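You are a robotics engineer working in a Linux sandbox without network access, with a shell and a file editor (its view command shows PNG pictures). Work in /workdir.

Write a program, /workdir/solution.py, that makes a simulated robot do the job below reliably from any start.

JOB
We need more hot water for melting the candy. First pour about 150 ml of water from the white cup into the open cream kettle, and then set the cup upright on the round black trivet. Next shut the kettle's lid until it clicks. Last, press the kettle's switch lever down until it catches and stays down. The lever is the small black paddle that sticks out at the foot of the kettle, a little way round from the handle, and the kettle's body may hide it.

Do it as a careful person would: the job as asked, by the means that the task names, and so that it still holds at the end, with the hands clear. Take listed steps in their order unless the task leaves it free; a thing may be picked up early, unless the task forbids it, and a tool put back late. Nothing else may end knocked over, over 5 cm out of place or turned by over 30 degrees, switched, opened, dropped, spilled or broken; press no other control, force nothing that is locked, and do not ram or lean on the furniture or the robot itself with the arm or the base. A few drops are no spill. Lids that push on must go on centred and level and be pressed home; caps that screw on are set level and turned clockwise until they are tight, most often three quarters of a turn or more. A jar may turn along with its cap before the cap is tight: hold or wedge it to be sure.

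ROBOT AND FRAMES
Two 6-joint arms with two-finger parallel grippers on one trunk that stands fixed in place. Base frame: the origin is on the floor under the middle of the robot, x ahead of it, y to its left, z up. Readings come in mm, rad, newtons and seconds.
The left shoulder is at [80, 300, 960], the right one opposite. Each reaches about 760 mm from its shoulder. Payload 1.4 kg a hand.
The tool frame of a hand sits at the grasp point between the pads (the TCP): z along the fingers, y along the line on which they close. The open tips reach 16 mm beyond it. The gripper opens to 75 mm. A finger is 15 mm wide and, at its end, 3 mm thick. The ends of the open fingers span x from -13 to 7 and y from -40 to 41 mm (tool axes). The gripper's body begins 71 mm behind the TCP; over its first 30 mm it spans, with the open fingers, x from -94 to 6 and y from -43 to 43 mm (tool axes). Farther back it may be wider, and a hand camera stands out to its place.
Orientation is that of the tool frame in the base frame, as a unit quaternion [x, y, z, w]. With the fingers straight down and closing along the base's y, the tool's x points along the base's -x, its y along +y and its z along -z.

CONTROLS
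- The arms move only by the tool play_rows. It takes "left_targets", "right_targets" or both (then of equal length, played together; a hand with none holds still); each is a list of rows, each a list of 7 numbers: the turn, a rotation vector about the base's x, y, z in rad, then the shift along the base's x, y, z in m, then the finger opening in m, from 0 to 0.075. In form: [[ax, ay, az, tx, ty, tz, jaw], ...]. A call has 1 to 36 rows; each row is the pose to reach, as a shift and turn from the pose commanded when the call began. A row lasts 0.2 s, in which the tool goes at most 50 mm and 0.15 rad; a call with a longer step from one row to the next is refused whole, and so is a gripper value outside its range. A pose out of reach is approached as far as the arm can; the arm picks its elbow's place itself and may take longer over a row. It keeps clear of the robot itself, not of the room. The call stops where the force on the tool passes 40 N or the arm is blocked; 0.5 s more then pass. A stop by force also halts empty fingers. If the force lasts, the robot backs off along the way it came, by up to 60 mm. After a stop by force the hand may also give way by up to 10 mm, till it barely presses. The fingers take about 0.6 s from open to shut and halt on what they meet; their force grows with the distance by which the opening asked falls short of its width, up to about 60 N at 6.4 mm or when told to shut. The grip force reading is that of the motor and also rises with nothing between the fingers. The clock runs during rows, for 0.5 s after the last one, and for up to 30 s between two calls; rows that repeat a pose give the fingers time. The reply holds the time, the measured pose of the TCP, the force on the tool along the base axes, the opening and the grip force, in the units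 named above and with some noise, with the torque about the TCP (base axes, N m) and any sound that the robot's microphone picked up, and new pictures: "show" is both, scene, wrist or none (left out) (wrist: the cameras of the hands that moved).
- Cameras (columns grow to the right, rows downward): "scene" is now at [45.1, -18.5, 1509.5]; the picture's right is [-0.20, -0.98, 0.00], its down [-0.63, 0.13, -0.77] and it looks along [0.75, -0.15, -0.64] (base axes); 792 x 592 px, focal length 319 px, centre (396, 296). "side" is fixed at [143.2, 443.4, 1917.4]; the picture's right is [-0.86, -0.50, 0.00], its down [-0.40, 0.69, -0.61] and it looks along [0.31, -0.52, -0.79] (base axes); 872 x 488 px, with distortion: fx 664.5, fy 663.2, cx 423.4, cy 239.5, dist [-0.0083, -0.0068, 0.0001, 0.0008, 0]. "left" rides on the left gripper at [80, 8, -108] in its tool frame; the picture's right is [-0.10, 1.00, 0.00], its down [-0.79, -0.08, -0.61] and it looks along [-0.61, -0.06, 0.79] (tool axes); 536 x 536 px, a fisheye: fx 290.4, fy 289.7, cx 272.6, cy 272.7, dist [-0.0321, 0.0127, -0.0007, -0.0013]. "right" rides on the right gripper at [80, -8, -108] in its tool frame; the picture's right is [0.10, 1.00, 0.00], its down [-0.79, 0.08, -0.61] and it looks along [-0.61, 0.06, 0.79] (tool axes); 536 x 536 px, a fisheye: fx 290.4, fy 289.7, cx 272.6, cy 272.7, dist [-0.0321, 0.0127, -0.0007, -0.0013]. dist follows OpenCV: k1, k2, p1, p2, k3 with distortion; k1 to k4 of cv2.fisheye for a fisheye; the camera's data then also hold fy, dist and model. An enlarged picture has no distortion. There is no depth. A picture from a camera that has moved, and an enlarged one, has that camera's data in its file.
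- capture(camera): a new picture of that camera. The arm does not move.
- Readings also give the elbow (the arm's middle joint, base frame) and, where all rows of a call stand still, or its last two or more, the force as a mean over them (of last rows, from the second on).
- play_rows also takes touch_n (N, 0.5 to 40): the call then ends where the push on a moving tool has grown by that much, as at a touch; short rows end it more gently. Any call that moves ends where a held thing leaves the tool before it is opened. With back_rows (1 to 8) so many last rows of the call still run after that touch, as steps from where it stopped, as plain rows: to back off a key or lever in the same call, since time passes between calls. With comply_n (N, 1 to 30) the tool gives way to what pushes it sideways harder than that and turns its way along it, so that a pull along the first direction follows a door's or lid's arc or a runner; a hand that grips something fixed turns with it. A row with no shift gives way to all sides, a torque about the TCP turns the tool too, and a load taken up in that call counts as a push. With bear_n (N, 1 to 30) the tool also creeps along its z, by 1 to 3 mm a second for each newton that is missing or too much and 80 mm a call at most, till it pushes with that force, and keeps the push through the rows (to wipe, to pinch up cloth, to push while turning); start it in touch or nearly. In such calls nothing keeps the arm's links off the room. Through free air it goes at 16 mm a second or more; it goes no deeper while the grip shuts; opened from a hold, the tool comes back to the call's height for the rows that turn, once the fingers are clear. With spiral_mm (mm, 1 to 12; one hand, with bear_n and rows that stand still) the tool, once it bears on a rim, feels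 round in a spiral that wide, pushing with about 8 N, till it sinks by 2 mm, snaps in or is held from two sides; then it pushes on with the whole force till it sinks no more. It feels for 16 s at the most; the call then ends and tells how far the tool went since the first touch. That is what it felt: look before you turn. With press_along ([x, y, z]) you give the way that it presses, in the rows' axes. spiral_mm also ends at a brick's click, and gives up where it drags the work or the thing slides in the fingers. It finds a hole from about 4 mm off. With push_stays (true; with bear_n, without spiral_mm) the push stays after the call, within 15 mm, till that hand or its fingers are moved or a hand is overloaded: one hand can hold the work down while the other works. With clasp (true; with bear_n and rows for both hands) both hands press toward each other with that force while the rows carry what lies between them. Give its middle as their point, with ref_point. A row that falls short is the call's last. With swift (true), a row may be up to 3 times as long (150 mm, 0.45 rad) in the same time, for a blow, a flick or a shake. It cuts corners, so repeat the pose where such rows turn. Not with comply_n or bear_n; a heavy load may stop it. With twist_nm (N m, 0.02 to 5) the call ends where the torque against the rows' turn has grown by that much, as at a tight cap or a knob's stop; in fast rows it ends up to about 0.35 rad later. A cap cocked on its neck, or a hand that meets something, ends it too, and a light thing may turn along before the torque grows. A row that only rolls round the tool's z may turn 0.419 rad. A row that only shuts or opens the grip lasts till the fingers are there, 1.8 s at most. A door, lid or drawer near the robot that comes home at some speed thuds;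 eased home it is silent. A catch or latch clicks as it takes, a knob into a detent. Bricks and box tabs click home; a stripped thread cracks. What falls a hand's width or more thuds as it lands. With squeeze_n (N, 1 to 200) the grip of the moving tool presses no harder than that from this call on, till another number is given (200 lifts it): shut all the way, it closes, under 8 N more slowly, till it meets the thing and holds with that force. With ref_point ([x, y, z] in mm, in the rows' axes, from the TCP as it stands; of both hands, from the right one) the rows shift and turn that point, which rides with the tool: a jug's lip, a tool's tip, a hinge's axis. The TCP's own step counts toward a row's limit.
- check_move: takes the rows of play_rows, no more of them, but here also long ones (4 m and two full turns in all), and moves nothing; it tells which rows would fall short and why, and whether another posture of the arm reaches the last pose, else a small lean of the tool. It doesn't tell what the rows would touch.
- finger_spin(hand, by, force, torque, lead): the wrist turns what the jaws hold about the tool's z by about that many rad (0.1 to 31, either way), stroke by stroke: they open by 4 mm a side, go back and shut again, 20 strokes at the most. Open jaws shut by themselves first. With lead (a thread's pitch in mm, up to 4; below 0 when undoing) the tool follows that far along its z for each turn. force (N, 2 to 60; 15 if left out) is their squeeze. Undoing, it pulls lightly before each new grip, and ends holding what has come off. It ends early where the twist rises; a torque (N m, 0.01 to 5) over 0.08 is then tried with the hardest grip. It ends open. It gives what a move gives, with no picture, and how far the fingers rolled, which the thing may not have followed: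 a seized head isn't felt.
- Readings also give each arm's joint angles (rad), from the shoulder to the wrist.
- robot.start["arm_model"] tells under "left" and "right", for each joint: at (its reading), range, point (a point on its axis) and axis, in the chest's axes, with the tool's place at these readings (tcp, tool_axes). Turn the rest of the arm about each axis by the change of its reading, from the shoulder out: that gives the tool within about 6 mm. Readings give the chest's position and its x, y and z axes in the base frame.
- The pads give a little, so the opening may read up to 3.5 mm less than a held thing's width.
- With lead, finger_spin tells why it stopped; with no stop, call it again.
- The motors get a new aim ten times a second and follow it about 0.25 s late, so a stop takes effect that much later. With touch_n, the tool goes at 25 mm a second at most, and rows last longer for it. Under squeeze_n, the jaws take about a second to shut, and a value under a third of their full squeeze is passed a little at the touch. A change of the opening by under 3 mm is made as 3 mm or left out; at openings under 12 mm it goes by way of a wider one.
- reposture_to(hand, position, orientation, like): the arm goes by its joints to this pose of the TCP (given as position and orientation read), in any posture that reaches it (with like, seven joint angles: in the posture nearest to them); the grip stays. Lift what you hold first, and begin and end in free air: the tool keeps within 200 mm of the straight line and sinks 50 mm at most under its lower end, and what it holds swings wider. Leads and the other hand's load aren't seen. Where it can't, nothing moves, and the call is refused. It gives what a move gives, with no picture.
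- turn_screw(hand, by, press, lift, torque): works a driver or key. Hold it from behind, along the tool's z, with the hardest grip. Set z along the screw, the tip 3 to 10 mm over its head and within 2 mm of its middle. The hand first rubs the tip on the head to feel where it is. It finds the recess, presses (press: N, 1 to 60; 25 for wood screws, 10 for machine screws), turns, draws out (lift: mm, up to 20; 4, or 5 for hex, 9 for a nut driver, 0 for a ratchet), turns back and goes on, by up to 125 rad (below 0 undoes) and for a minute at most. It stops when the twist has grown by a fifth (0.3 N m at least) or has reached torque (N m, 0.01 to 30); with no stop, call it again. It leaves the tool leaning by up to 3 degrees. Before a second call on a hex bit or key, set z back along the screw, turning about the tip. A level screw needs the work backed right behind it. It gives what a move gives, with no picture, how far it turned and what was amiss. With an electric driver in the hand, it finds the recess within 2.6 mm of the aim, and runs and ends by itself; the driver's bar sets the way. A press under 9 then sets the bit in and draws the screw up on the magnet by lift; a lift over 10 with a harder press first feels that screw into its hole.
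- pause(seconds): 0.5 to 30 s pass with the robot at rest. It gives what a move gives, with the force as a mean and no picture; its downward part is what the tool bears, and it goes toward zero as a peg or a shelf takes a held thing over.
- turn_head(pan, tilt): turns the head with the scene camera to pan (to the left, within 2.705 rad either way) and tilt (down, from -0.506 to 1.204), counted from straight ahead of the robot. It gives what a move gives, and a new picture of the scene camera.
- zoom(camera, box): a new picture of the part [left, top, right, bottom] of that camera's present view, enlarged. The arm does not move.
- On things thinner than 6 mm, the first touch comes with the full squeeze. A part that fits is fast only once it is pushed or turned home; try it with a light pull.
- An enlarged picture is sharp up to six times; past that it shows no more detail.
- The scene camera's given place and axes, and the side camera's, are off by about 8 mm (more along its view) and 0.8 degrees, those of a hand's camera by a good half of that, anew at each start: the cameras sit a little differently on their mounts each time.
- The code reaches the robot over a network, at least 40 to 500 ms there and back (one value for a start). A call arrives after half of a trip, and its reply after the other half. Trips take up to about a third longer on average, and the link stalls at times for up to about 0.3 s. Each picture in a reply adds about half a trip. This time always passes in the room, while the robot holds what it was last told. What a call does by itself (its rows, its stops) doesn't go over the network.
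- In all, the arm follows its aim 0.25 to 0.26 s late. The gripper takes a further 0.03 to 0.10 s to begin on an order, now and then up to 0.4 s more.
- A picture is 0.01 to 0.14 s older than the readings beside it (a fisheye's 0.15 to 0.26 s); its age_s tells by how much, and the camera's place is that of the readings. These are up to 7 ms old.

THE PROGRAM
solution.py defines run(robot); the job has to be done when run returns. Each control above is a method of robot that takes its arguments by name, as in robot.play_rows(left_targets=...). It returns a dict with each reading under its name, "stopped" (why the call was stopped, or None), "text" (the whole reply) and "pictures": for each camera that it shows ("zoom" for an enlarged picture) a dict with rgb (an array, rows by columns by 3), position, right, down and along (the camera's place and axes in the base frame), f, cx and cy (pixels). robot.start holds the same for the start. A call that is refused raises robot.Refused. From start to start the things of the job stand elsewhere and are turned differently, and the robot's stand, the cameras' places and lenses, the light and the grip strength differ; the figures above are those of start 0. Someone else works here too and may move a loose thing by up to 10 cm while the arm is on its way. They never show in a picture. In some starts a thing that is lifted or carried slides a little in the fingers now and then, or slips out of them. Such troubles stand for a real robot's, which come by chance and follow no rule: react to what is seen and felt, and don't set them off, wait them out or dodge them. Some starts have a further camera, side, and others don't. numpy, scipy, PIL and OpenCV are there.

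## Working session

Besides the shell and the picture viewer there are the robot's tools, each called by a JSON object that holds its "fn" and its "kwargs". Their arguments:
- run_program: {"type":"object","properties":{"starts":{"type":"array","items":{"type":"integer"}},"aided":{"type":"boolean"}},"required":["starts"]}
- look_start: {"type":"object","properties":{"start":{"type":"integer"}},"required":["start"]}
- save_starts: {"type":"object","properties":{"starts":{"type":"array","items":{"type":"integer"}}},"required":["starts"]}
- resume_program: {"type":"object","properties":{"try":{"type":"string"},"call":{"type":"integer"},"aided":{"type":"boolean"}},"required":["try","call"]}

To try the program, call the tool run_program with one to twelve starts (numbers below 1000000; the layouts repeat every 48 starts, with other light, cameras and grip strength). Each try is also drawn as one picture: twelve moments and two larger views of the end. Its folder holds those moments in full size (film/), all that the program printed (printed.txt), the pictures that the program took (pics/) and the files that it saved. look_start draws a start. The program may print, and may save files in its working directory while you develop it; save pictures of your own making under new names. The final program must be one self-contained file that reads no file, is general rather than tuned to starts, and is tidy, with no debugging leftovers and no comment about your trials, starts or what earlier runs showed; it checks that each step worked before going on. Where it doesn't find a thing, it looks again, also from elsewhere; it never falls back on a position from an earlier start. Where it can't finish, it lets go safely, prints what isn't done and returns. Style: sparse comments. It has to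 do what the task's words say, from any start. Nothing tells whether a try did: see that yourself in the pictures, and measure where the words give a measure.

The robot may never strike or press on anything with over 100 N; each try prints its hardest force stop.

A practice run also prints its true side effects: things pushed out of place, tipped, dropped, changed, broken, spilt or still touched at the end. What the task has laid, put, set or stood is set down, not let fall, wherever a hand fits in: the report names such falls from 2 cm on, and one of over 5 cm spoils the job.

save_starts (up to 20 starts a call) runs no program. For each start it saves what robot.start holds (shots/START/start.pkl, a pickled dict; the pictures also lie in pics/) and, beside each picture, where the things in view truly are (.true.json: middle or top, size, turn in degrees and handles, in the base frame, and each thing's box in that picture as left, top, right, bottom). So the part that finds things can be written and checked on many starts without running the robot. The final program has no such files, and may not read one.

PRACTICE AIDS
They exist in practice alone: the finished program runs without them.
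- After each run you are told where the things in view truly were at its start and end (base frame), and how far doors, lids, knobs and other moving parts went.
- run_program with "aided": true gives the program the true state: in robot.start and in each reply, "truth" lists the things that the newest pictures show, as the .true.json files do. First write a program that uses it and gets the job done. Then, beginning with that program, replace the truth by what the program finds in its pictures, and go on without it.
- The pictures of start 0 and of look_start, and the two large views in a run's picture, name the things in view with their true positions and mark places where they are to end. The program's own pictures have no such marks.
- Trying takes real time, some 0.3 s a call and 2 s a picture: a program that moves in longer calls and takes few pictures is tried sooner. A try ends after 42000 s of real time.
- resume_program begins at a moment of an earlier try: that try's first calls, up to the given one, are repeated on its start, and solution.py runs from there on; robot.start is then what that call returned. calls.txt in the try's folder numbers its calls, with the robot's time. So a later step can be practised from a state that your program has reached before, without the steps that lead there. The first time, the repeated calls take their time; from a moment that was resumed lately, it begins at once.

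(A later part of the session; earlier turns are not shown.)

{"fn": "run_program", "kwargs": {"starts": [36,37,38,39,40,41,42,43,44,45,46,47]}}

```text
start 36: the program ran to its end; ended at 260 s after 89 calls; force stops 0; side effects: none; picture: runs/038_start36/film.png
truly, at the start (base frame, mm): white cup middle [464.0, -78.0, 958.0], turned 90.0 degrees; kettle middle [550.0, 130.0, 1024.0], turned 110.0 degrees; trivet middle [425.0, -273.0, 919.0], turned 61.0 degrees; kettle lid middle [542.0, 150.0, 1182.0], turned to 82.0 degrees (shut 0.0, open 82.0); kettle switch middle [633.0, 185.0, 948.0], turned to 0.0 degrees (shut 0.0, open 14.0); hob four zone key middle [422.0, 443.0, 916.0], slid to -0.0 (shut 0.0, open 2.0); oven temperature dial middle [315.0, 403.0, 816.0], turned to -0.0 degrees (shut 0.0, open 260.0); hob three zone key middle [422.0, 483.0, 916.0], slid to -0.0 (shut 0.0, open 2.0); hob two zone key middle [422.0, 523.0, 916.0], slid to -0.0 (shut 0.0, open 2.0); hob one zone key middle [422.0, 563.0, 916.0], slid to -0.0 (shut 0.0, open 2.0); kettle base middle [561.0, 100.0, 921.0], turned -71.0 degrees; hob plus key middle [422.0, 623.0, 916.0], slid to -0.0 (shut 0.0, open 2.0); hob minus key middle [422.0, 663.0, 916.0], slid to -0.0 (shut 0.0, open 2.0); hob power key middle [422.0, 703.0, 916.0], slid to -0.0 (shut 0.0, open 2.0)
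truly, at the end (base frame, mm): white cup middle [430.0, -274.0, 976.0], turned 57.0 degrees; kettle middle [550.0, 130.0, 1024.0], turned 109.0 degrees; trivet middle [425.0, -273.0, 919.0], turned 61.0 degrees; kettle lid middle [559.0, 103.0, 1125.0], turned to -0.0 degrees (shut 0.0, open 82.0); kettle switch middle [632.0, 184.0, 939.0], turned to 14.0 degrees (shut 0.0, open 14.0); hob three zone key middle [422.0, 483.0, 916.0], slid to -0.0 (shut 0.0, open 2.0); hob two zone key middle [422.0, 523.0, 916.0], slid to -0.0 (shut 0.0, open 2.0); hob four zone key middle [422.0, 443.0, 916.0], slid to -0.0 (shut 0.0, open 2.0); hob one zone key middle [422.0, 563.0, 916.0], slid to -0.0 (shut 0.0, open 2.0); hob plus key middle [422.0, 623.0, 916.0], slid to -0.0 (shut 0.0, open 2.0); oven temperature dial middle [315.0, 403.0, 816.0], turned to -0.0 degrees (shut 0.0, open 260.0)
truly, parts that move: kettle lid turns from 0 (shut) to 82 (open) degrees: 82 at the start, -0 to 82 on the way, -0 at the end; kettle switch turns from 0 (shut) to 14 (open) degrees: 0 at the start, 0 to 14 on the way, 14 at the end; hob four zone key slides from 0 (shut) to 2 (open) mm: -0 at the start, -0 to -0 on the way, -0 at the end; oven temperature dial turns from 0 (shut) to 260 (open) degrees: -0 at the start, -0 to -0 on the way, -0 at the end; hob three zone key slides from 0 (shut) to 2 (open) mm: -0 at the start, -0 to -0 on the way, -0 at the end; hob two zone key slides from 0 (shut) to 2 (open) mm: -0 at the start, -0 to -0 on the way, -0 at the end; hob one zone key slides from 0 (shut) to 2 (open) mm: -0 at the start, -0 to -0 on the way, -0 at the end; hob plus key slides from 0 (shut) to 2 (open) mm: -0 at the start, -0 to -0 on the way, -0 at the end
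Poured about 152 ml.
Done.

start 37: the program ran to its end; ended at 250 s after 85 calls; force stops 0; side effects: none; picture: runs/038_start37/film.png
truly, at the start (base frame, mm): white cup middle [424.0, -88.0, 958.0], turned -178.0 degrees; kettle middle [550.0, 130.0, 1024.0], turned 110.0 degrees; trivet middle [553.0, -288.0, 919.0], turned 130.0 degrees; kettle lid middle [542.0, 150.0, 1182.0], turned to 82.0 degrees (shut 0.0, open 82.0); kettle switch middle [633.0, 185.0, 948.0], turned to 0.0 degrees (shut 0.0, open 14.0); hob four zone key middle [422.0, 443.0, 916.0], slid to -0.0 (shut 0.0, open 2.0); oven temperature dial middle [315.0, 403.0, 816.0], turned to -0.0 degrees (shut 0.0, open 260.0); hob three zone key middle [422.0, 483.0, 916.0], slid to -0.0 (shut 0.0, open 2.0); hob two zone key middle [422.0, 523.0, 916.0], slid to -0.0 (shut 0.0, open 2.0); hob one zone key middle [422.0, 563.0, 916.0], slid to -0.0 (shut 0.0, open 2.0); kettle base middle [561.0, 100.0, 921.0], turned -71.0 degrees; hob plus key middle [422.0, 623.0, 916.0], slid to -0.0 (shut 0.0, open 2.0); hob minus key middle [422.0, 663.0, 916.0], slid to -0.0 (shut 0.0, open 2.0); hob power key middle [422.0, 703.0, 916.0], slid to -0.0 (shut 0.0, open 2.0)
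truly, at the end (base frame, mm): white cup middle [565.0, -292.0, 976.0], turned 149.0 degrees; kettle middle [550.0, 130.0, 1024.0], turned 110.0 degrees; trivet middle [553.0, -288.0, 919.0], turned 130.0 degrees; kettle lid middle [559.0, 103.0, 1125.0], turned to -0.0 degrees (shut 0.0, open 82.0); kettle switch middle [632.0, 184.0, 939.0], turned to 14.0 degrees (shut 0.0, open 14.0); hob three zone key middle [422.0, 483.0, 916.0], slid to -0.0 (shut 0.0, open 2.0); hob two zone key middle [422.0, 523.0, 916.0], slid to -0.0 (shut 0.0, open 2.0); hob four zone key middle [422.0, 443.0, 916.0], slid to -0.0 (shut 0.0, open 2.0); hob one zone key middle [422.0, 563.0, 916.0], slid to -0.0 (shut 0.0, open 2.0); oven temperature dial middle [315.0, 403.0, 816.0], turned to -0.0 degrees (shut 0.0, open 260.0)
truly, parts that move: kettle lid turns from 0 (shut) to 82 (open) degrees: 82 at the start, -0 to 82 on the way, -0 at the end; kettle switch turns from 0 (shut) to 14 (open) degrees: 0 at the start, 0 to 14 on the way, 14 at the end; hob four zone key slides from 0 (shut) to 2 (open) mm: -0 at the start, -0 to -0 on the way, -0 at the end; oven temperature dial turns from 0 (shut) to 260 (open) degrees: -0 at the start, -0 to -0 on the way, -0 at the end; hob three zone key slides from 0 (shut) to 2 (open) mm: -0 at the start, -0 to -0 on the way, -0 at the end; hob two zone key slides from 0 (shut) to 2 (open) mm: -0 at the start, -0 to -0 on the way, -0 at the end; hob one zone key slides from 0 (shut) to 2 (open) mm: -0 at the start, -0 to -0 on the way, -0 at the end; hob plus key slides from 0 (shut) to 2 (open) mm: -0 at the start, -0 to -0 on the way, -0 at the end
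Poured about 157 ml.
Done.

start 38: the program ran to its end; ended at 264 s after 88 calls; force stops 0; side effects: none; picture: runs/038_start38/film.png
truly, at the start (base frame, mm): white cup middle [430.0, 11.0, 958.0], turned -8.0 degrees; kettle middle [550.0, 230.0, 1024.0], turned 110.0 degrees; trivet middle [415.0, -176.0, 919.0], turned 77.0 degrees; kettle lid middle [542.0, 250.0, 1182.0], turned to 82.0 degrees (shut 0.0, open 82.0); kettle switch middle [633.0, 285.0, 948.0], turned to 0.0 degrees (shut 0.0, open 14.0); hob four zone key middle [422.0, 543.0, 916.0], slid to -0.0 (shut 0.0, open 2.0); oven temperature dial middle [315.0, 503.0, 816.0], turned to 0.0 degrees (shut 0.0, open 260.0); kettle base middle [561.0, 200.0, 921.0], turned -71.0 degrees; hob three zone key middle [422.0, 583.0, 916.0], slid to -0.0 (shut 0.0, open 2.0); hob two zone key middle [422.0, 623.0, 916.0], slid to -0.0 (shut 0.0, open 2.0); hob one zone key middle [422.0, 663.0, 916.0], slid to -0.0 (shut 0.0, open 2.0)
truly, at the end (base frame, mm): white cup middle [413.0, -175.0, 976.0], turned -43.0 degrees; kettle middle [550.0, 230.0, 1024.0], turned 110.0 degrees; trivet middle [415.0, -176.0, 919.0], turned 77.0 degrees; kettle lid middle [559.0, 203.0, 1125.0], turned to -0.0 degrees (shut 0.0, open 82.0); kettle switch middle [632.0, 284.0, 939.0], turned to 14.0 degrees (shut 0.0, open 14.0); hob four zone key middle [422.0, 543.0, 916.0], slid to -0.0 (shut 0.0, open 2.0); hob three zone key middle [422.0, 583.0, 916.0], slid to -0.0 (shut 0.0, open 2.0); oven temperature dial middle [315.0, 503.0, 816.0], turned to 0.0 degrees (shut 0.0, open 260.0); hob two zone key middle [422.0, 623.0, 916.0], slid to -0.0 (shut 0.0, open 2.0); hob plus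 key middle [422.0, 723.0, 916.0], slid to -0.0 (shut 0.0, open 2.0); kettle base middle [561.0, 200.0, 921.0], turned -71.0 degrees
truly, parts that move: kettle lid turns from 0 (shut) to 82 (open) degrees: 82 at the start, -0 to 82 on the way, -0 at the end; kettle switch turns from 0 (shut) to 14 (open) degrees: 0 at the start, 0 to 14 on the way, 14 at the end; hob four zone key slides from 0 (shut) to 2 (open) mm: -0 at the start, -0 to -0 on the way, -0 at the end; oven temperature dial turns from 0 (shut) to 260 (open) degrees: 0 at the start, 0 to 0 on the way, 0 at the end; hob three zone key slides from 0 (shut) to 2 (open) mm: -0 at the start, -0 to -0 on the way, -0 at the end; hob two zone key slides from 0 (shut) to 2 (open) mm: -0 at the start, -0 to -0 on the way, -0 at the end; hob one zone key slides from 0 (shut) to 2 (open) mm: -0 at the start, -0 to -0 on the way, -0 at the end; hob plus key slides from 0 (shut) to 2 (open) mm: -0 at the start, -0 to -0 on the way, -0 at the end
Poured about 149 ml.
Done.

start 39: the program ran to its end; ended at 256 s after 83 calls; force stops 0; side effects: none; picture: runs/038_start39/film.png
truly, at the start (base frame, mm): white cup middle [506.0, -47.0, 958.0], turned -167.0 degrees; kettle middle [550.0, 180.0, 1024.0], turned 110.0 degrees; trivet middle [502.0, -263.0, 919.0], turned 54.0 degrees; kettle lid middle [542.0, 200.0, 1182.0], turned to 82.0 degrees (shut 0.0, open 82.0); kettle switch middle [633.0, 235.0, 948.0], turned to 0.0 degrees (shut 0.0, open 14.0); hob four zone key middle [422.0, 493.0, 916.0], slid to -0.0 (shut 0.0, open 2.0); oven temperature dial middle [315.0, 453.0, 816.0], turned to -0.0 degrees (shut 0.0, open 260.0); hob three zone key middle [422.0, 533.0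, 916.0], slid to -0.0 (shut 0.0, open 2.0); kettle base middle [561.0, 150.0, 921.0], turned -71.0 degrees; hob two zone key middle [422.0, 573.0, 916.0], slid to -0.0 (shut 0.0, open 2.0); hob one zone key middle [422.0, 613.0, 916.0], slid to -0.0 (shut 0.0, open 2.0); hob plus key middle [422.0, 673.0, 916.0], slid to -0.0 (shut 0.0, open 2.0); hob minus key middle [422.0, 713.0, 916.0], slid to -0.0 (shut 0.0, open 2.0)
truly, at the end (base frame, mm): white cup middle [510.0, -263.0, 976.0], turned 160.0 degrees; kettle middle [550.0, 180.0, 1024.0], turned 110.0 degrees; trivet middle [502.0, -263.0, 919.0], turned 54.0 degrees; kettle lid middle [559.0, 153.0, 1125.0], turned to -0.0 degrees (shut 0.0, open 82.0); kettle switch middle [632.0, 234.0, 939.0], turned to 14.0 degrees (shut 0.0, open 14.0); hob four zone key middle [422.0, 493.0, 916.0], slid to -0.0 (shut 0.0, open 2.0); hob three zone key middle [422.0, 533.0, 916.0], slid to -0.0 (shut 0.0, open 2.0); hob two zone key middle [422.0, 573.0, 916.0], slid to -0.0 (shut 0.0, open 2.0); oven temperature dial middle [315.0, 453.0, 816.0], turned to -0.0 degrees (shut 0.0, open 260.0); hob one zone key middle [422.0, 613.0, 916.0], slid to -0.0 (shut 0.0, open 2.0); hob minus key middle [422.0, 713.0, 916.0], slid to -0.0 (shut 0.0, open 2.0); oven mode dial middle [315.0, 793.0, 816.0], turned to 0.0 degrees (shut 0.0, open 270.0)
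truly, parts that move: kettle lid turns from 0 (shut) to 82 (open) degrees: 82 at the start, -0 to 82 on the way, -0 at the end; kettle switch turns from 0 (shut) to 14 (open) degrees: 0 at the start, 0 to 14 on the way, 14 at the end; hob four zone key slides from 0 (shut) to 2 (open) mm: -0 at the start, -0 to -0 on the way, -0 at the end; oven temperature dial turns from 0 (shut) to 260 (open) degrees: -0 at the start, -0 to -0 on the way, -0 at the end; hob three zone key slides from 0 (shut) to 2 (open) mm: -0 at the start, -0 to -0 on the way, -0 at the end; hob two zone key slides from 0 (shut) to 2 (open) mm: -0 at the start, -0 to -0 on the way, -0 at the end; hob one zone key slides from 0 (shut) to 2 (open) mm: -0 at the start, -0 to -0 on the way, -0 at the end; hob plus key slides from 0 (shut) to 2 (open) mm: -0 at the start, -0 to -0 on the way, -0 at the end
Poured about 148 ml.
Done.

start 40: the program ran to its end; ended at 251 s after 84 calls; force stops 0; side effects: none; picture: runs/038_start40/film.png
truly, at the start (base frame, mm): white cup middle [370.0, -127.0, 958.0], turned 156.0 degrees; kettle middle [550.0, 80.0, 1024.0], turned 110.0 degrees; trivet middle [497.0, -338.0, 919.0], turned 131.0 degrees; kettle lid middle [542.0, 100.0, 1182.0], turned to 82.0 degrees (shut 0.0, open 82.0); kettle switch middle [633.0, 135.0, 948.0], turned to 0.0 degrees (shut 0.0, open 14.0); hob four zone key middle [422.0, 393.0, 916.0], slid to -0.0 (shut 0.0, open 2.0); hob three zone key middle [422.0, 433.0, 916.0], slid to -0.0 (shut 0.0, open 2.0); oven temperature dial middle [315.0, 353.0, 816.0], turned to -0.0 degrees (shut 0.0, open 260.0); hob two zone key middle [422.0, 473.0, 916.0], slid to -0.0 (shut 0.0, open 2.0); hob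 one zone key middle [422.0, 513.0, 916.0], slid to -0.0 (shut 0.0, open 2.0); hob plus key middle [422.0, 573.0, 916.0], slid to -0.0 (shut 0.0, open 2.0); hob minus key middle [422.0, 613.0, 916.0], slid to -0.0 (shut 0.0, open 2.0); kettle base middle [561.0, 50.0, 921.0], turned -71.0 degrees; hob power key middle [422.0, 653.0, 916.0], slid to -0.0 (shut 0.0, open 2.0); oven mode dial middle [315.0, 693.0, 816.0], turned to -0.0 degrees (shut 0.0, open 270.0)
truly, at the end (base frame, mm): white cup middle [506.0, -340.0, 976.0], turned 111.0 degrees; kettle middle [550.0, 80.0, 1024.0], turned 110.0 degrees; trivet middle [497.0, -338.0, 919.0], turned 131.0 degrees; kettle lid middle [559.0, 53.0, 1125.0], turned to -0.0 degrees (shut 0.0, open 82.0); kettle switch middle [632.0, 134.0, 939.0], turned to 14.0 degrees (shut 0.0, open 14.0); hob two zone key middle [422.0, 473.0, 916.0], slid to -0.0 (shut 0.0, open 2.0); hob one zone key middle [422.0, 513.0, 916.0], slid to -0.0 (shut 0.0, open 2.0); hob three zone key middle [422.0, 433.0, 916.0], slid to -0.0 (shut 0.0, open 2.0); hob four zone key middle [422.0, 393.0, 916.0], slid to -0.0 (shut 0.0, open 2.0); oven temperature dial middle [315.0, 353.0, 816.0], turned to -0.0 degrees (shut 0.0, open 260.0)
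truly, parts that move: kettle lid turns from 0 (shut) to 82 (open) degrees: 82 at the start, -0 to 82 on the way, -0 at the end; kettle switch turns from 0 (shut) to 14 (open) degrees: 0 at the start, 0 to 14 on the way, 14 at the end; hob four zone key slides from 0 (shut) to 2 (open) mm: -0 at the start, -0 to -0 on the way, -0 at the end; hob three zone key slides from 0 (shut) to 2 (open) mm: -0 at the start, -0 to -0 on the way, -0 at the end; oven temperature dial turns from 0 (shut) to 260 (open) degrees: -0 at the start, -0 to -0 on the way, -0 at the end; hob two zone key slides from 0 (shut) to 2 (open) mm: -0 at the start, -0 to -0 on the way, -0 at the end; hob one zone key slides from 0 (shut) to 2 (open) mm: -0 at the start, -0 to -0 on the way, -0 at the end; hob plus key slides from 0 (shut) to 2 (open) mm: -0 at the start, -0 to -0 on the way, -0 at the end
Poured about 150 ml.
Done.

start 41: the program ran to its end; ended at 256 s after 89 calls; force stops 0; side effects: none; picture: runs/038_start41/film.png
truly, at the start (base frame, mm): white cup middle [434.0, -138.0, 958.0], turned -2.0 degrees; kettle middle [550.0, 80.0, 1024.0], turned 110.0 degrees; trivet middle [456.0, -339.0, 919.0], turned -109.0 degrees; kettle lid middle [542.0, 100.0, 1182.0], turned to 82.0 degrees (shut 0.0, open 82.0); kettle switch middle [633.0, 135.0, 948.0], turned to 0.0 degrees (shut 0.0, open 14.0); hob four zone key middle [422.0, 393.0, 916.0], slid to -0.0 (shut 0.0, open 2.0); hob three zone key middle [422.0, 433.0, 916.0], slid to -0.0 (shut 0.0, open 2.0); oven temperature dial middle [315.0, 353.0, 816.0], turned to 0.0 degrees (shut 0.0, open 260.0); hob two zone key middle [422.0, 473.0, 916.0], slid to -0.0 (shut 0.0, open 2.0); hob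 one zone key middle [422.0, 513.0, 916.0], slid to -0.0 (shut 0.0, open 2.0); hob plus key middle [422.0, 573.0, 916.0], slid to -0.0 (shut 0.0, open 2.0); hob minus key middle [422.0, 613.0, 916.0], slid to -0.0 (shut 0.0, open 2.0); kettle base middle [561.0, 50.0, 921.0], turned -71.0 degrees; hob power key middle [422.0, 653.0, 916.0], slid to -0.0 (shut 0.0, open 2.0); oven mode dial middle [315.0, 693.0, 816.0], turned to -0.0 degrees (shut 0.0, open 270.0)
truly, at the end (base frame, mm): white cup middle [463.0, -341.0, 976.0], turned -36.0 degrees; kettle middle [550.0, 80.0, 1024.0], turned 110.0 degrees; trivet middle [456.0, -339.0, 919.0], turned -109.0 degrees; kettle lid middle [559.0, 53.0, 1125.0], turned to -0.0 degrees (shut 0.0, open 82.0); kettle switch middle [632.0, 134.0, 939.0], turned to 14.0 degrees (shut 0.0, open 14.0); hob two zone key middle [422.0, 473.0, 916.0], slid to -0.0 (shut 0.0, open 2.0); hob one zone key middle [422.0, 513.0, 916.0], slid to -0.0 (shut 0.0, open 2.0); hob three zone key middle [422.0, 433.0, 916.0], slid to -0.0 (shut 0.0, open 2.0); hob four zone key middle [422.0, 393.0, 916.0], slid to -0.0 (shut 0.0, open 2.0); oven temperature dial middle [315.0, 353.0, 816.0], turned to 0.0 degrees (shut 0.0, open 260.0)
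truly, parts that move: kettle lid turns from 0 (shut) to 82 (open) degrees: 82 at the start, -0 to 82 on the way, -0 at the end; kettle switch turns from 0 (shut) to 14 (open) degrees: 0 at the start, 0 to 14 on the way, 14 at the end; hob four zone key slides from 0 (shut) to 2 (open) mm: -0 at the start, -0 to -0 on the way, -0 at the end; hob three zone key slides from 0 (shut) to 2 (open) mm: -0 at the start, -0 to -0 on the way, -0 at the end; oven temperature dial turns from 0 (shut) to 260 (open) degrees: 0 at the start, 0 to 0 on the way, 0 at the end; hob two zone key slides from 0 (shut) to 2 (open) mm: -0 at the start, -0 to -0 on the way, -0 at the end; hob one zone key slides from 0 (shut) to 2 (open) mm: -0 at the start, -0 to -0 on the way, -0 at the end; hob plus key slides from 0 (shut) to 2 (open) mm: -0 at the start, -0 to -0 on the way, -0 at the end
Poured about 143 ml.
Done.

start 42: the program ran to its end; ended at 485 s after 152 calls; force stops 0; side effects: none; picture: runs/038_start42/film.png
truly, at the start (base frame, mm): white cup middle [560.0, 10.0, 958.0], turned 180.0 degrees; kettle middle [700.0, 230.0, 1024.0], turned 110.0 degrees; trivet middle [569.0, -230.0, 921.0], turned 83.0 degrees; kettle lid middle [692.0, 250.0, 1182.0], turned to 82.0 degrees (shut 0.0, open 82.0); kettle switch middle [783.0, 285.0, 948.0], turned to 0.0 degrees (shut 0.0, open 14.0); oven temperature dial middle [465.0, 503.0, 816.0], turned to -0.0 degrees (shut 0.0, open 260.0); hob four zone key middle [572.0, 543.0, 916.0], slid to -0.0 (shut 0.0, open 2.0); hob three zone key middle [572.0, 583.0, 916.0], slid to -0.0 (shut 0.0, open 2.0); kettle base middle [711.0, 200.0, 921.0], turned -71.0 degrees; hob two zone key middle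 [572.0, 623.0, 916.0], slid to -0.0 (shut 0.0, open 2.0); hob one zone key middle [572.0, 663.0, 916.0], slid to -0.0 (shut 0.0, open 2.0); kitchen unit cupboard door middle [527.0, 95.0, 515.0], turned to 0.0 degrees (shut 0.0, open 94.0)
truly, at the end (base frame, mm): white cup middle [573.0, -228.0, 977.0], turned 133.0 degrees; kettle middle [707.0, 227.0, 1024.0], turned 105.0 degrees; trivet middle [569.0, -230.0, 921.0], turned 83.0 degrees; kettle lid middle [714.0, 200.0, 1125.0], turned to -0.0 degrees (shut 0.0, open 82.0); kettle switch middle [794.0, 275.0, 948.0], turned to 0.0 degrees (shut 0.0, open 14.0); oven temperature dial middle [465.0, 503.0, 816.0], turned to -0.0 degrees (shut 0.0, open 260.0); hob four zone key middle [572.0, 543.0, 916.0], slid to -0.0 (shut 0.0, open 2.0); hob three zone key middle [572.0, 583.0, 916.0], slid to -0.0 (shut 0.0, open 2.0); hob two zone key middle [572.0, 623.0, 916.0], slid to -0.0 (shut 0.0, open 2.0); hob one zone key middle [572.0, 663.0, 916.0], slid to -0.0 (shut 0.0, open 2.0); hob plus key middle [572.0, 723.0, 916.0], slid to -0.0 (shut 0.0, open 2.0)
truly, parts that move: kettle lid turns from 0 (shut) to 82 (open) degrees: 82 at the start, -0 to 82 on the way, -0 at the end; kettle switch turns from 0 (shut) to 14 (open) degrees: 0 at the start, 0 to 0 on the way, 0 at the end; oven temperature dial turns from 0 (shut) to 260 (open) degrees: -0 at the start, -0 to -0 on the way, -0 at the end; hob four zone key slides from 0 (shut) to 2 (open) mm: -0 at the start, -0 to -0 on the way, -0 at the end; hob three zone key slides from 0 (shut) to 2 (open) mm: -0 at the start, -0 to -0 on the way, -0 at the end; hob two zone key slides from 0 (shut) to 2 (open) mm: -0 at the start, -0 to -0 on the way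, -0 at the end; hob one zone key slides from 0 (shut) to 2 (open) mm: -0 at the start, -0 to -0 on the way, -0 at the end; kitchen unit cupboard door turns from 0 (shut) to 94 (open) degrees: 0 at the start, 0 to 0 on the way, 0 at the end
Setback: the hand's camera cannot make out the cup
Setback: the hand's camera cannot make out the cup
Poured about 142 ml.
Setback: the hand brushed the kettle
Setback: the lever did not catch
Setback: the kettle is not where it was seen
Setback: the kettle is not where it was seen
Setback: the kettle is not where it was seen
Not done: switching the kettle on.

start 43: the program ran to its end; ended at 372 s after 119 calls; force stops 0; side effects: none; picture: runs/038_start43/film.png
truly, at the start (base frame, mm): white cup middle [455.0, -7.0, 958.0], turned 136.0 degrees; kettle middle [550.0, 230.0, 1024.0], turned 110.0 degrees; trivet middle [543.0, -190.0, 919.0], turned 5.0 degrees; kettle lid middle [542.0, 250.0, 1182.0], turned to 82.0 degrees (shut 0.0, open 82.0); kettle switch middle [633.0, 285.0, 948.0], turned to 0.0 degrees (shut 0.0, open 14.0); hob four zone key middle [422.0, 543.0, 916.0], slid to -0.0 (shut 0.0, open 2.0); kettle base middle [561.0, 200.0, 921.0], turned -71.0 degrees; oven temperature dial middle [315.0, 503.0, 816.0], turned to -0.0 degrees (shut 0.0, open 260.0); hob three zone key middle [422.0, 583.0, 916.0], slid to -0.0 (shut 0.0, open 2.0); hob two zone key middle [422.0, 623.0, 916.0], slid to -0.0 (shut 0.0, open 2.0); hob one zone key middle [422.0, 663.0, 916.0], slid to -0.0 (shut 0.0, open 2.0)
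truly, at the end (base frame, mm): white cup middle [549.0, -191.0, 976.0], turned 85.0 degrees; kettle middle [550.0, 230.0, 1024.0], turned 110.0 degrees; trivet middle [543.0, -190.0, 919.0], turned 5.0 degrees; kettle lid middle [559.0, 203.0, 1125.0], turned to -0.0 degrees (shut 0.0, open 82.0); kettle switch middle [632.0, 284.0, 939.0], turned to 14.0 degrees (shut 0.0, open 14.0); hob four zone key middle [422.0, 543.0, 916.0], slid to -0.0 (shut 0.0, open 2.0); hob three zone key middle [422.0, 583.0, 916.0], slid to -0.0 (shut 0.0, open 2.0); oven temperature dial middle [315.0, 503.0, 816.0], turned to -0.0 degrees (shut 0.0, open 260.0); hob two zone key middle [422.0, 623.0, 916.0], slid to -0.0 (shut 0.0, open 2.0); hob one zone key middle [422.0, 663.0, 916.0], slid to -0.0 (shut 0.0, open 2.0)
truly, parts that move: kettle lid turns from 0 (shut) to 82 (open) degrees: 82 at the start, -0 to 82 on the way, -0 at the end; kettle switch turns from 0 (shut) to 14 (open) degrees: 0 at the start, 0 to 14 on the way, 14 at the end; hob four zone key slides from 0 (shut) to 2 (open) mm: -0 at the start, -0 to -0 on the way, -0 at the end; oven temperature dial turns from 0 (shut) to 260 (open) degrees: -0 at the start, -0 to -0 on the way, -0 at the end; hob three zone key slides from 0 (shut) to 2 (open) mm: -0 at the start, -0 to -0 on the way, -0 at the end; hob two zone key slides from 0 (shut) to 2 (open) mm: -0 at the start, -0 to -0 on the way, -0 at the end; hob one zone key slides from 0 (shut) to 2 (open) mm: -0 at the start, -0 to -0 on the way, -0 at the end; hob plus key slides from 0 (shut) to 2 (open) mm: -0 at the start, -0 to -0 on the way, -0 at the end
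Poured about 156 ml.
Done.

start 44: the program ran to its end; ended at 306 s after 109 calls; force stops 0; side effects: none; picture: runs/038_start44/film.png
truly, at the start (base frame, mm): white cup middle [448.0, 5.0, 958.0], turned -152.0 degrees; kettle middle [550.0, 230.0, 1024.0], turned 110.0 degrees; trivet middle [474.0, -211.0, 919.0], turned -142.0 degrees; kettle lid middle [542.0, 250.0, 1182.0], turned to 82.0 degrees (shut 0.0, open 82.0); kettle switch middle [633.0, 285.0, 948.0], turned to 0.0 degrees (shut 0.0, open 14.0); hob four zone key middle [422.0, 543.0, 916.0], slid to -0.0 (shut 0.0, open 2.0); oven temperature dial middle [315.0, 503.0, 816.0], turned to -0.0 degrees (shut 0.0, open 260.0); kettle base middle [561.0, 200.0, 921.0], turned -71.0 degrees; hob three zone key middle [422.0, 583.0, 916.0], slid to -0.0 (shut 0.0, open 2.0); hob two zone key middle [422.0, 623.0, 916.0], slid to -0.0 (shut 0.0, open 2.0); hob one zone key middle [422.0, 663.0, 916.0], slid to -0.0 (shut 0.0, open 2.0)
truly, at the end (base frame, mm): white cup middle [480.0, -209.0, 976.0], turned -179.0 degrees; kettle middle [550.0, 230.0, 1024.0], turned 110.0 degrees; trivet middle [474.0, -211.0, 919.0], turned -142.0 degrees; kettle lid middle [559.0, 203.0, 1125.0], turned to -0.0 degrees (shut 0.0, open 82.0); kettle switch middle [632.0, 284.0, 939.0], turned to 14.0 degrees (shut 0.0, open 14.0); hob four zone key middle [422.0, 543.0, 916.0], slid to -0.0 (shut 0.0, open 2.0); hob three zone key middle [422.0, 583.0, 916.0], slid to -0.0 (shut 0.0, open 2.0); oven temperature dial middle [315.0, 503.0, 816.0], turned to -0.0 degrees (shut 0.0, open 260.0); hob two zone key middle [422.0, 623.0, 916.0], slid to -0.0 (shut 0.0, open 2.0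); hob one zone key middle [422.0, 663.0, 916.0], slid to -0.0 (shut 0.0, open 2.0); kettle base middle [561.0, 200.0, 921.0], turned -71.0 degrees
truly, parts that move: kettle lid turns from 0 (shut) to 82 (open) degrees: 82 at the start, -0 to 82 on the way, -0 at the end; kettle switch turns from 0 (shut) to 14 (open) degrees: 0 at the start, 0 to 14 on the way, 14 at the end; hob four zone key slides from 0 (shut) to 2 (open) mm: -0 at the start, -0 to -0 on the way, -0 at the end; oven temperature dial turns from 0 (shut) to 260 (open) degrees: -0 at the start, -0 to -0 on the way, -0 at the end; hob three zone key slides from 0 (shut) to 2 (open) mm: -0 at the start, -0 to -0 on the way, -0 at the end; hob two zone key slides from 0 (shut) to 2 (open) mm: -0 at the start, -0 to -0 on the way, -0 at the end; hob one zone key slides from 0 (shut) to 2 (open) mm: -0 at the start, -0 to -0 on the way, -0 at the end; hob plus key slides from 0 (shut) to 2 (open) mm: -0 at the start, -0 to -0 on the way, -0 at the end
Poured about 145 ml.
Done.

start 45: the program ran to its end; ended at 284 s after 91 calls; force stops 0; side effects: none; picture: runs/038_start45/film.png
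truly, at the start (base frame, mm): white cup middle [426.0, -54.0, 958.0], turned -4.0 degrees; kettle middle [600.0, 130.0, 1024.0], turned 110.0 degrees; trivet middle [553.0, -330.0, 921.0], turned 73.0 degrees; kettle lid middle [592.0, 150.0, 1182.0], turned to 82.0 degrees (shut 0.0, open 82.0); kettle switch middle [683.0, 185.0, 948.0], turned to 0.0 degrees (shut 0.0, open 14.0); oven temperature dial middle [365.0, 403.0, 816.0], turned to 0.0 degrees (shut 0.0, open 260.0); hob four zone key middle [472.0, 443.0, 916.0], slid to -0.0 (shut 0.0, open 2.0); hob three zone key middle [472.0, 483.0, 916.0], slid to -0.0 (shut 0.0, open 2.0); hob two zone key middle [472.0, 523.0, 916.0], slid to -0.0 (shut 0.0, open 2.0); hob one zone key middle [472.0, 563.0, 916.0], slid to -0.0 (shut 0.0, open 2.0); kettle base middle [611.0, 100.0, 921.0], turned -71.0 degrees; hob plus key middle [472.0, 623.0, 916.0], slid to -0.0 (shut 0.0, open 2.0); hob minus key middle [472.0, 663.0, 916.0], slid to -0.0 (shut 0.0, open 2.0); hob power key middle [472.0, 703.0, 916.0], slid to -0.0 (shut 0.0, open 2.0)
truly, at the end (base frame, mm): white cup middle [559.0, -329.0, 977.0], turned -45.0 degrees; kettle middle [600.0, 130.0, 1024.0], turned 110.0 degrees; trivet middle [553.0, -330.0, 921.0], turned 73.0 degrees; kettle lid middle [609.0, 103.0, 1125.0], turned to -0.0 degrees (shut 0.0, open 82.0); kettle switch middle [682.0, 184.0, 939.0], turned to 14.0 degrees (shut 0.0, open 14.0); hob three zone key middle [472.0, 483.0, 916.0], slid to -0.0 (shut 0.0, open 2.0); hob four zone key middle [472.0, 443.0, 916.0], slid to -0.0 (shut 0.0, open 2.0); hob two zone key middle [472.0, 523.0, 916.0], slid to -0.0 (shut 0.0, open 2.0); hob one zone key middle [472.0, 563.0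, 916.0], slid to -0.0 (shut 0.0, open 2.0); oven temperature dial middle [365.0, 403.0, 816.0], turned to 0.0 degrees (shut 0.0, open 260.0); hob plus key middle [472.0, 623.0, 916.0], slid to -0.0 (shut 0.0, open 2.0); hob minus key middle [472.0, 663.0, 916.0], slid to -0.0 (shut 0.0, open 2.0); hob power key middle [472.0, 703.0, 916.0], slid to -0.0 (shut 0.0, open 2.0); oven mode dial middle [365.0, 743.0, 816.0], turned to 0.0 degrees (shut 0.0, open 270.0)
truly, parts that move: kettle lid turns from 0 (shut) to 82 (open) degrees: 82 at the start, -0 to 82 on the way, -0 at the end; kettle switch turns from 0 (shut) to 14 (open) degrees: 0 at the start, 0 to 14 on the way, 14 at the end; oven temperature dial turns from 0 (shut) to 260 (open) degrees: 0 at the start, 0 to 0 on the way, 0 at the end; hob four zone key slides from 0 (shut) to 2 (open) mm: -0 at the start, -0 to -0 on the way, -0 at the end; hob three zone key slides from 0 (shut) to 2 (open) mm: -0 at the start, -0 to -0 on the way, -0 at the end; hob two zone key slides from 0 (shut) to 2 (open) mm: -0 at the start, -0 to -0 on the way, -0 at the end; hob one zone key slides from 0 (shut) to 2 (open) mm: -0 at the start, -0 to -0 on the way, -0 at the end; hob plus key slides from 0 (shut) to 2 (open) mm: -0 at the start, -0 to -0 on the way, -0 at the end
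Poured about 141 ml.
Done.

start 46: the program ran to its end; ended at 297 s after 96 calls; force stops 0; side effects: none; picture: runs/038_start46/film.png
truly, at the start (base frame, mm): white cup middle [375.0, -114.0, 958.0], turned -177.0 degrees; kettle middle [550.0, 80.0, 1024.0], turned 110.0 degrees; trivet middle [545.0, -353.0, 919.0], turned 179.0 degrees; kettle lid middle [542.0, 100.0, 1182.0], turned to 82.0 degrees (shut 0.0, open 82.0); kettle switch middle [633.0, 135.0, 948.0], turned to 0.0 degrees (shut 0.0, open 14.0); hob four zone key middle [422.0, 393.0, 916.0], slid to -0.0 (shut 0.0, open 2.0); hob three zone key middle [422.0, 433.0, 916.0], slid to -0.0 (shut 0.0, open 2.0); oven temperature dial middle [315.0, 353.0, 816.0], turned to -0.0 degrees (shut 0.0, open 260.0); hob two zone key middle [422.0, 473.0, 916.0], slid to -0.0 (shut 0.0, open 2.0); hob one zone key middle [422.0, 513.0, 916.0], slid to -0.0 (shut 0.0, open 2.0); hob plus key middle [422.0, 573.0, 916.0], slid to -0.0 (shut 0.0, open 2.0); hob minus key middle [422.0, 613.0, 916.0], slid to -0.0 (shut 0.0, open 2.0); kettle base middle [561.0, 50.0, 921.0], turned -71.0 degrees; hob power key middle [422.0, 653.0, 916.0], slid to -0.0 (shut 0.0, open 2.0); oven mode dial middle [315.0, 693.0, 816.0], turned to -0.0 degrees (shut 0.0, open 270.0)
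truly, at the end (base frame, mm): white cup middle [548.0, -353.0, 976.0], turned 147.0 degrees; kettle middle [550.0, 80.0, 1024.0], turned 110.0 degrees; trivet middle [545.0, -353.0, 919.0], turned 179.0 degrees; kettle lid middle [559.0, 53.0, 1125.0], turned to -0.0 degrees (shut 0.0, open 82.0); kettle switch middle [632.0, 134.0, 939.0], turned to 14.0 degrees (shut 0.0, open 14.0); hob two zone key middle [422.0, 473.0, 916.0], slid to -0.0 (shut 0.0, open 2.0); hob one zone key middle [422.0, 513.0, 916.0], slid to -0.0 (shut 0.0, open 2.0); hob three zone key middle [422.0, 433.0, 916.0], slid to -0.0 (shut 0.0, open 2.0); hob plus key middle [422.0, 573.0, 916.0], slid to -0.0 (shut 0.0, open 2.0); hob four zone key middle [422.0, 393.0, 916.0], slid to -0.0 (shut 0.0, open 2.0); hob minus key middle [422.0, 613.0, 916.0], slid to -0.0 (shut 0.0, open 2.0); hob power key middle [422.0, 653.0, 916.0], slid to -0.0 (shut 0.0, open 2.0); oven temperature dial middle [315.0, 353.0, 816.0], turned to -0.0 degrees (shut 0.0, open 260.0); oven mode dial middle [315.0, 693.0, 816.0], turned to -0.0 degrees (shut 0.0, open 270.0)
truly, parts that move: kettle lid turns from 0 (shut) to 82 (open) degrees: 82 at the start, -0 to 82 on the way, -0 at the end; kettle switch turns from 0 (shut) to 14 (open) degrees: 0 at the start, 0 to 14 on the way, 14 at the end; hob four zone key slides from 0 (shut) to 2 (open) mm: -0 at the start, -0 to -0 on the way, -0 at the end; hob three zone key slides from 0 (shut) to 2 (open) mm: -0 at the start, -0 to -0 on the way, -0 at the end; oven temperature dial turns from 0 (shut) to 260 (open) degrees: -0 at the start, -0 to -0 on the way, -0 at the end; hob two zone key slides from 0 (shut) to 2 (open) mm: -0 at the start, -0 to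 -0 on the way, -0 at the end; hob one zone key slides from 0 (shut) to 2 (open) mm: -0 at the start, -0 to -0 on the way, -0 at the end; hob plus key slides from 0 (shut) to 2 (open) mm: -0 at the start, -0 to -0 on the way, -0 at the end
Setback: the hand's camera cannot make out the cup
Poured about 152 ml.
Done.

start 47: the program ran to its end; ended at 275 s after 85 calls; force stops 0; side effects: none; picture: runs/038_start47/film.png
truly, at the start (base frame, mm): white cup middle [426.0, -76.0, 958.0], turned 96.0 degrees; kettle middle [550.0, 130.0, 1024.0], turned 110.0 degrees; trivet middle [431.0, -244.0, 919.0], turned 82.0 degrees; kettle lid middle [542.0, 150.0, 1182.0], turned to 82.0 degrees (shut 0.0, open 82.0); kettle switch middle [633.0, 185.0, 948.0], turned to 0.0 degrees (shut 0.0, open 14.0); hob four zone key middle [422.0, 443.0, 916.0], slid to -0.0 (shut 0.0, open 2.0); oven temperature dial middle [315.0, 403.0, 816.0], turned to 0.0 degrees (shut 0.0, open 260.0); hob three zone key middle [422.0, 483.0, 916.0], slid to -0.0 (shut 0.0, open 2.0); hob two zone key middle [422.0, 523.0, 916.0], slid to -0.0 (shut 0.0, open 2.0); hob one zone key middle [422.0, 563.0, 916.0], slid to -0.0 (shut 0.0, open 2.0); kettle base middle [561.0, 100.0, 921.0], turned -71.0 degrees; hob plus key middle [422.0, 623.0, 916.0], slid to -0.0 (shut 0.0, open 2.0); hob minus key middle [422.0, 663.0, 916.0], slid to -0.0 (shut 0.0, open 2.0); hob power key middle [422.0, 703.0, 916.0], slid to -0.0 (shut 0.0, open 2.0)
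truly, at the end (base frame, mm): white cup middle [436.0, -246.0, 976.0], turned 50.0 degrees; kettle middle [550.0, 130.0, 1024.0], turned 110.0 degrees; trivet middle [431.0, -244.0, 919.0], turned 82.0 degrees; kettle lid middle [559.0, 103.0, 1125.0], turned to -0.0 degrees (shut 0.0, open 82.0); kettle switch middle [631.0, 184.0, 939.0], turned to 14.0 degrees (shut 0.0, open 14.0); hob three zone key middle [422.0, 483.0, 916.0], slid to -0.0 (shut 0.0, open 2.0); hob two zone key middle [422.0, 523.0, 916.0], slid to -0.0 (shut 0.0, open 2.0); hob four zone key middle [422.0, 443.0, 916.0], slid to -0.0 (shut 0.0, open 2.0); hob one zone key middle [422.0, 563.0, 916.0], slid to -0.0 (shut 0.0, open 2.0); hob plus key middle [422.0, 623.0, 916.0], slid to -0.0 (shut 0.0, open 2.0); oven temperature dial middle [315.0, 403.0, 816.0], turned to 0.0 degrees (shut 0.0, open 260.0); hob minus key middle [422.0, 663.0, 916.0], slid to -0.0 (shut 0.0, open 2.0)
truly, parts that move: kettle lid turns from 0 (shut) to 82 (open) degrees: 82 at the start, -0 to 82 on the way, -0 at the end; kettle switch turns from 0 (shut) to 14 (open) degrees: 0 at the start, 0 to 14 on the way, 14 at the end; hob four zone key slides from 0 (shut) to 2 (open) mm: -0 at the start, -0 to -0 on the way, -0 at the end; oven temperature dial turns from 0 (shut) to 260 (open) degrees: 0 at the start, 0 to 0 on the way, 0 at the end; hob three zone key slides from 0 (shut) to 2 (open) mm: -0 at the start, -0 to -0 on the way, -0 at the end; hob two zone key slides from 0 (shut) to 2 (open) mm: -0 at the start, -0 to -0 on the way, -0 at the end; hob one zone key slides from 0 (shut) to 2 (open) mm: -0 at the start, -0 to -0 on the way, -0 at the end; hob plus key slides from 0 (shut) to 2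 (open) mm: -0 at the start, -0 to -0 on the way, -0 at the end
Poured about 145 ml.
Done.
```

```bash
cd /workdir && cp solution.py dev/final_038.py && ls runs/038_start42 runs/038_start42/pics | head -120; cut -c1-200 runs/038_start42/calls.txt | sed -n 1,160p | awk '{print $1,$2,$3,$4,$5,$6}' | paste - - - | head -60; ls dev
```

```text
runs/038_start42:
calls.txt
film
film.png
pics
printed.txt
solution.py

runs/038_start42/pics:
000_left.json
000_left.png
000_right.json
000_right.png
000_scene.json
000_scene.png
000_side.json
000_side.png
006_scene.json
006_scene.png
007_zoom.json
007_zoom.png
008_scene.json
008_scene.png
009_zoom.json
009_zoom.png
010_scene.json
010_scene.png
011_zoom.json
011_zoom.png
015_left.json
015_left.png
018_zoom.json
018_zoom.png
019_zoom.json
019_zoom.png
020_zoom.json
020_zoom.png
022_zoom.json
022_zoom.png
026_left.json
026_left.png
029_zoom.json
029_zoom.png
030_zoom.json
030_zoom.png
031_zoom.json
031_zoom.png
033_zoom.json
033_zoom.png
037_left.json
037_left.png
039_left.json
039_left.png
045_left.json
045_left.png
048_zoom.json
048_zoom.png
049_zoom.json
049_zoom.png
057_zoom.json
057_zoom.png
060_zoom.json
060_zoom.png
062_zoom.json
062_zoom.png
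073_zoom.json
073_zoom.png
074_zoom.json
074_zoom.png
078_right.json
078_right.png
081_right.json
081_right.png
086_right.json
086_right.png
089_zoom.json
089_zoom.png
090_zoom.json
090_zoom.png
092_zoom.json
092_zoom.png
102_zoom.json
102_zoom.png
103_zoom.json
103_zoom.png
104_zoom.json
104_zoom.png
109_zoom.json
109_zoom.png
112_left.json
112_left.png
115_left.json
115_left.png
118_left.json
118_left.png
132_zoom.json
132_zoom.png
134_left.json
134_left.png
140_left.json
140_left.png
146_zoom.json
146_zoom.png
149_left.json
149_left.png
154_left.json
154_left.png
158_left.json
158_left.png
163_left.json
163_left.png
166_zoom.json
166_zoom.png
169_left.json
169_left.png
171_zoom.json
171_zoom.png
173_left.json
173_left.png
176_zoom.json
1 2.2 s play_rows  	2 5.0 s play_rows  	3 7.2 s play_rows  
4 10.0 s play_rows  	5 10.0 s capture  	6 12.0 s zoom  
7 20.8 s capture  	8 23.2 s zoom  	9 25.2 s capture  
10 26.8 s zoom  	11 49.5 s play_rows  	12 51.1 s play_rows  
13 51.2 s capture  	14 59.2 s play_rows  	15 59.4 s zoom  
16 61.2 s zoom  	17 68.2 s zoom  	18 70.2 s zoom  
19 88.8 s play_rows  	20 90.3 s play_rows  	21 90.4 s capture  
22 98.6 s play_rows  	23 98.8 s zoom  	24 100.7 s zoom  
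25 107.9 s zoom  	26 109.4 s zoom  	27 124.7 s play_rows  
28 126.3 s play_rows  	29 126.3 s capture  	30 130.3 s play_rows  
31 130.3 s capture  	32 134.2 s play_rows  	33 136.1 s play_rows  
34 138.3 s play_rows  	35 140.9 s play_rows  	36 141.0 s capture  
37 148.8 s play_rows  	38 148.9 s zoom  	39 150.4 s zoom  
40 165.2 s play_rows  	41 169.3 s play_rows  	42 172.9 s play_rows  
43 177.5 s play_rows  	44 186.4 s play_rows  	45 186.5 s zoom  
46 194.9 s play_rows  	47 195.0 s zoom  	48 197.7 s play_rows  
49 197.8 s zoom  	50 200.5 s play_rows  	51 201.4 s play_rows  
52 202.6 s play_rows  	53 203.8 s play_rows  	54 205.3 s play_rows  
55 206.9 s play_rows  	56 208.3 s play_rows  	57 210.3 s play_rows  
58 215.8 s play_rows  	59 216.0 s zoom  	60 217.4 s zoom  
61 224.1 s play_rows  	62 225.7 s play_rows  	63 225.8 s capture  
64 230.1 s play_rows  	65 230.1 s capture  	66 233.7 s play_rows  
67 235.0 s play_rows  	68 237.2 s play_rows  	69 239.8 s play_rows  
70 239.8 s capture  	71 247.4 s play_rows  	72 247.5 s zoom  
73 249.1 s zoom  	74 252.3 s play_rows  	75 252.5 s zoom  
76 255.3 s play_rows  	77 256.5 s play_rows  	78 257.9 s play_rows  
79 259.5 s play_rows  	80 261.0 s play_rows  	81 262.4 s play_rows  
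82 264.4 s play_rows  	83 268.4 s play_rows  	84 268.6 s zoom  
85 269.8 s zoom  	86 271.5 s zoom  	87 282.7 s play_rows  
88 285.6 s play_rows  	89 290.8 s play_rows  	90 291.0 s zoom  
91 304.1 s play_rows  	92 304.2 s capture  	93 308.9 s play_rows  
94 310.3 s play_rows  	95 310.4 s capture  	96 314.6 s play_rows  
97 315.8 s play_rows  	98 315.8 s capture  	99 320.8 s play_rows  
100 322.1 s play_rows  	101 324.1 s play_rows  	102 325.5 s play_rows  
103 326.8 s play_rows  	104 328.2 s play_rows  	105 329.6 s play_rows  
106 331.6 s play_rows  	107 333.6 s play_rows  	108 336.4 s play_rows  
109 342.0 s play_rows  	110 342.1 s zoom  	111 353.2 s play_rows  
112 353.3 s capture  	113 357.1 s play_rows  	114 358.6 s play_rows  
115 360.0 s play_rows  	116 361.3 s play_rows  	117 361.4 s capture  
118 365.8 s play_rows  	119 367.2 s play_rows  	120 368.6 s play_rows  
121 371.3 s play_rows  	122 376.3 s play_rows  	123 376.5 s zoom  
124 390.7 s play_rows  	125 390.7 s capture  	126 394.8 s play_rows  
127 396.1 s play_rows  	128 397.6 s play_rows  	129 399.2 s play_rows  
130 399.2 s capture  	131 404.0 s play_rows  	132 405.4 s play_rows  
133 406.7 s play_rows  	134 406.8 s capture  	135 411.1 s play_rows  
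136 412.7 s play_rows  	137 414.4 s play_rows  	138 414.5 s capture  
139 418.7 s play_rows  	140 423.7 s play_rows  	141 423.8 s zoom  
142 437.3 s play_rows  	143 437.4 s capture  	144 443.9 s play_rows  
145 444.0 s zoom  	146 458.1 s play_rows  	147 458.1 s capture  
148 464.6 s play_rows  	149 464.7 s zoom  	150 479.6 s play_rows  
151 479.6 s capture  	152 485.4 s play_rows  	
S.py
common.py
ct.py
e1.py
e2.py
e3.py
e4.py
e5.py
ed.py
false.pkl
final_038.py
fs.py
geo.py
kin.py
lg.sh
lib0.py
lib1.py
lv.py
lv2.py
lv3.py
m.py
mk.sh
mock.py
pp.py
sh.py
sl.py
t.py
t1.py
t10.py
t11.py
t12.py
t2.py
t3.py
t4.py
t5.py
t6.py
t7.py
t8.py
t9.py
u1.py
u10.py
u2.py
u3.py
u4.py
u5.py
u6.py
u7.py
u8.py
u9.py
vis0.py
```

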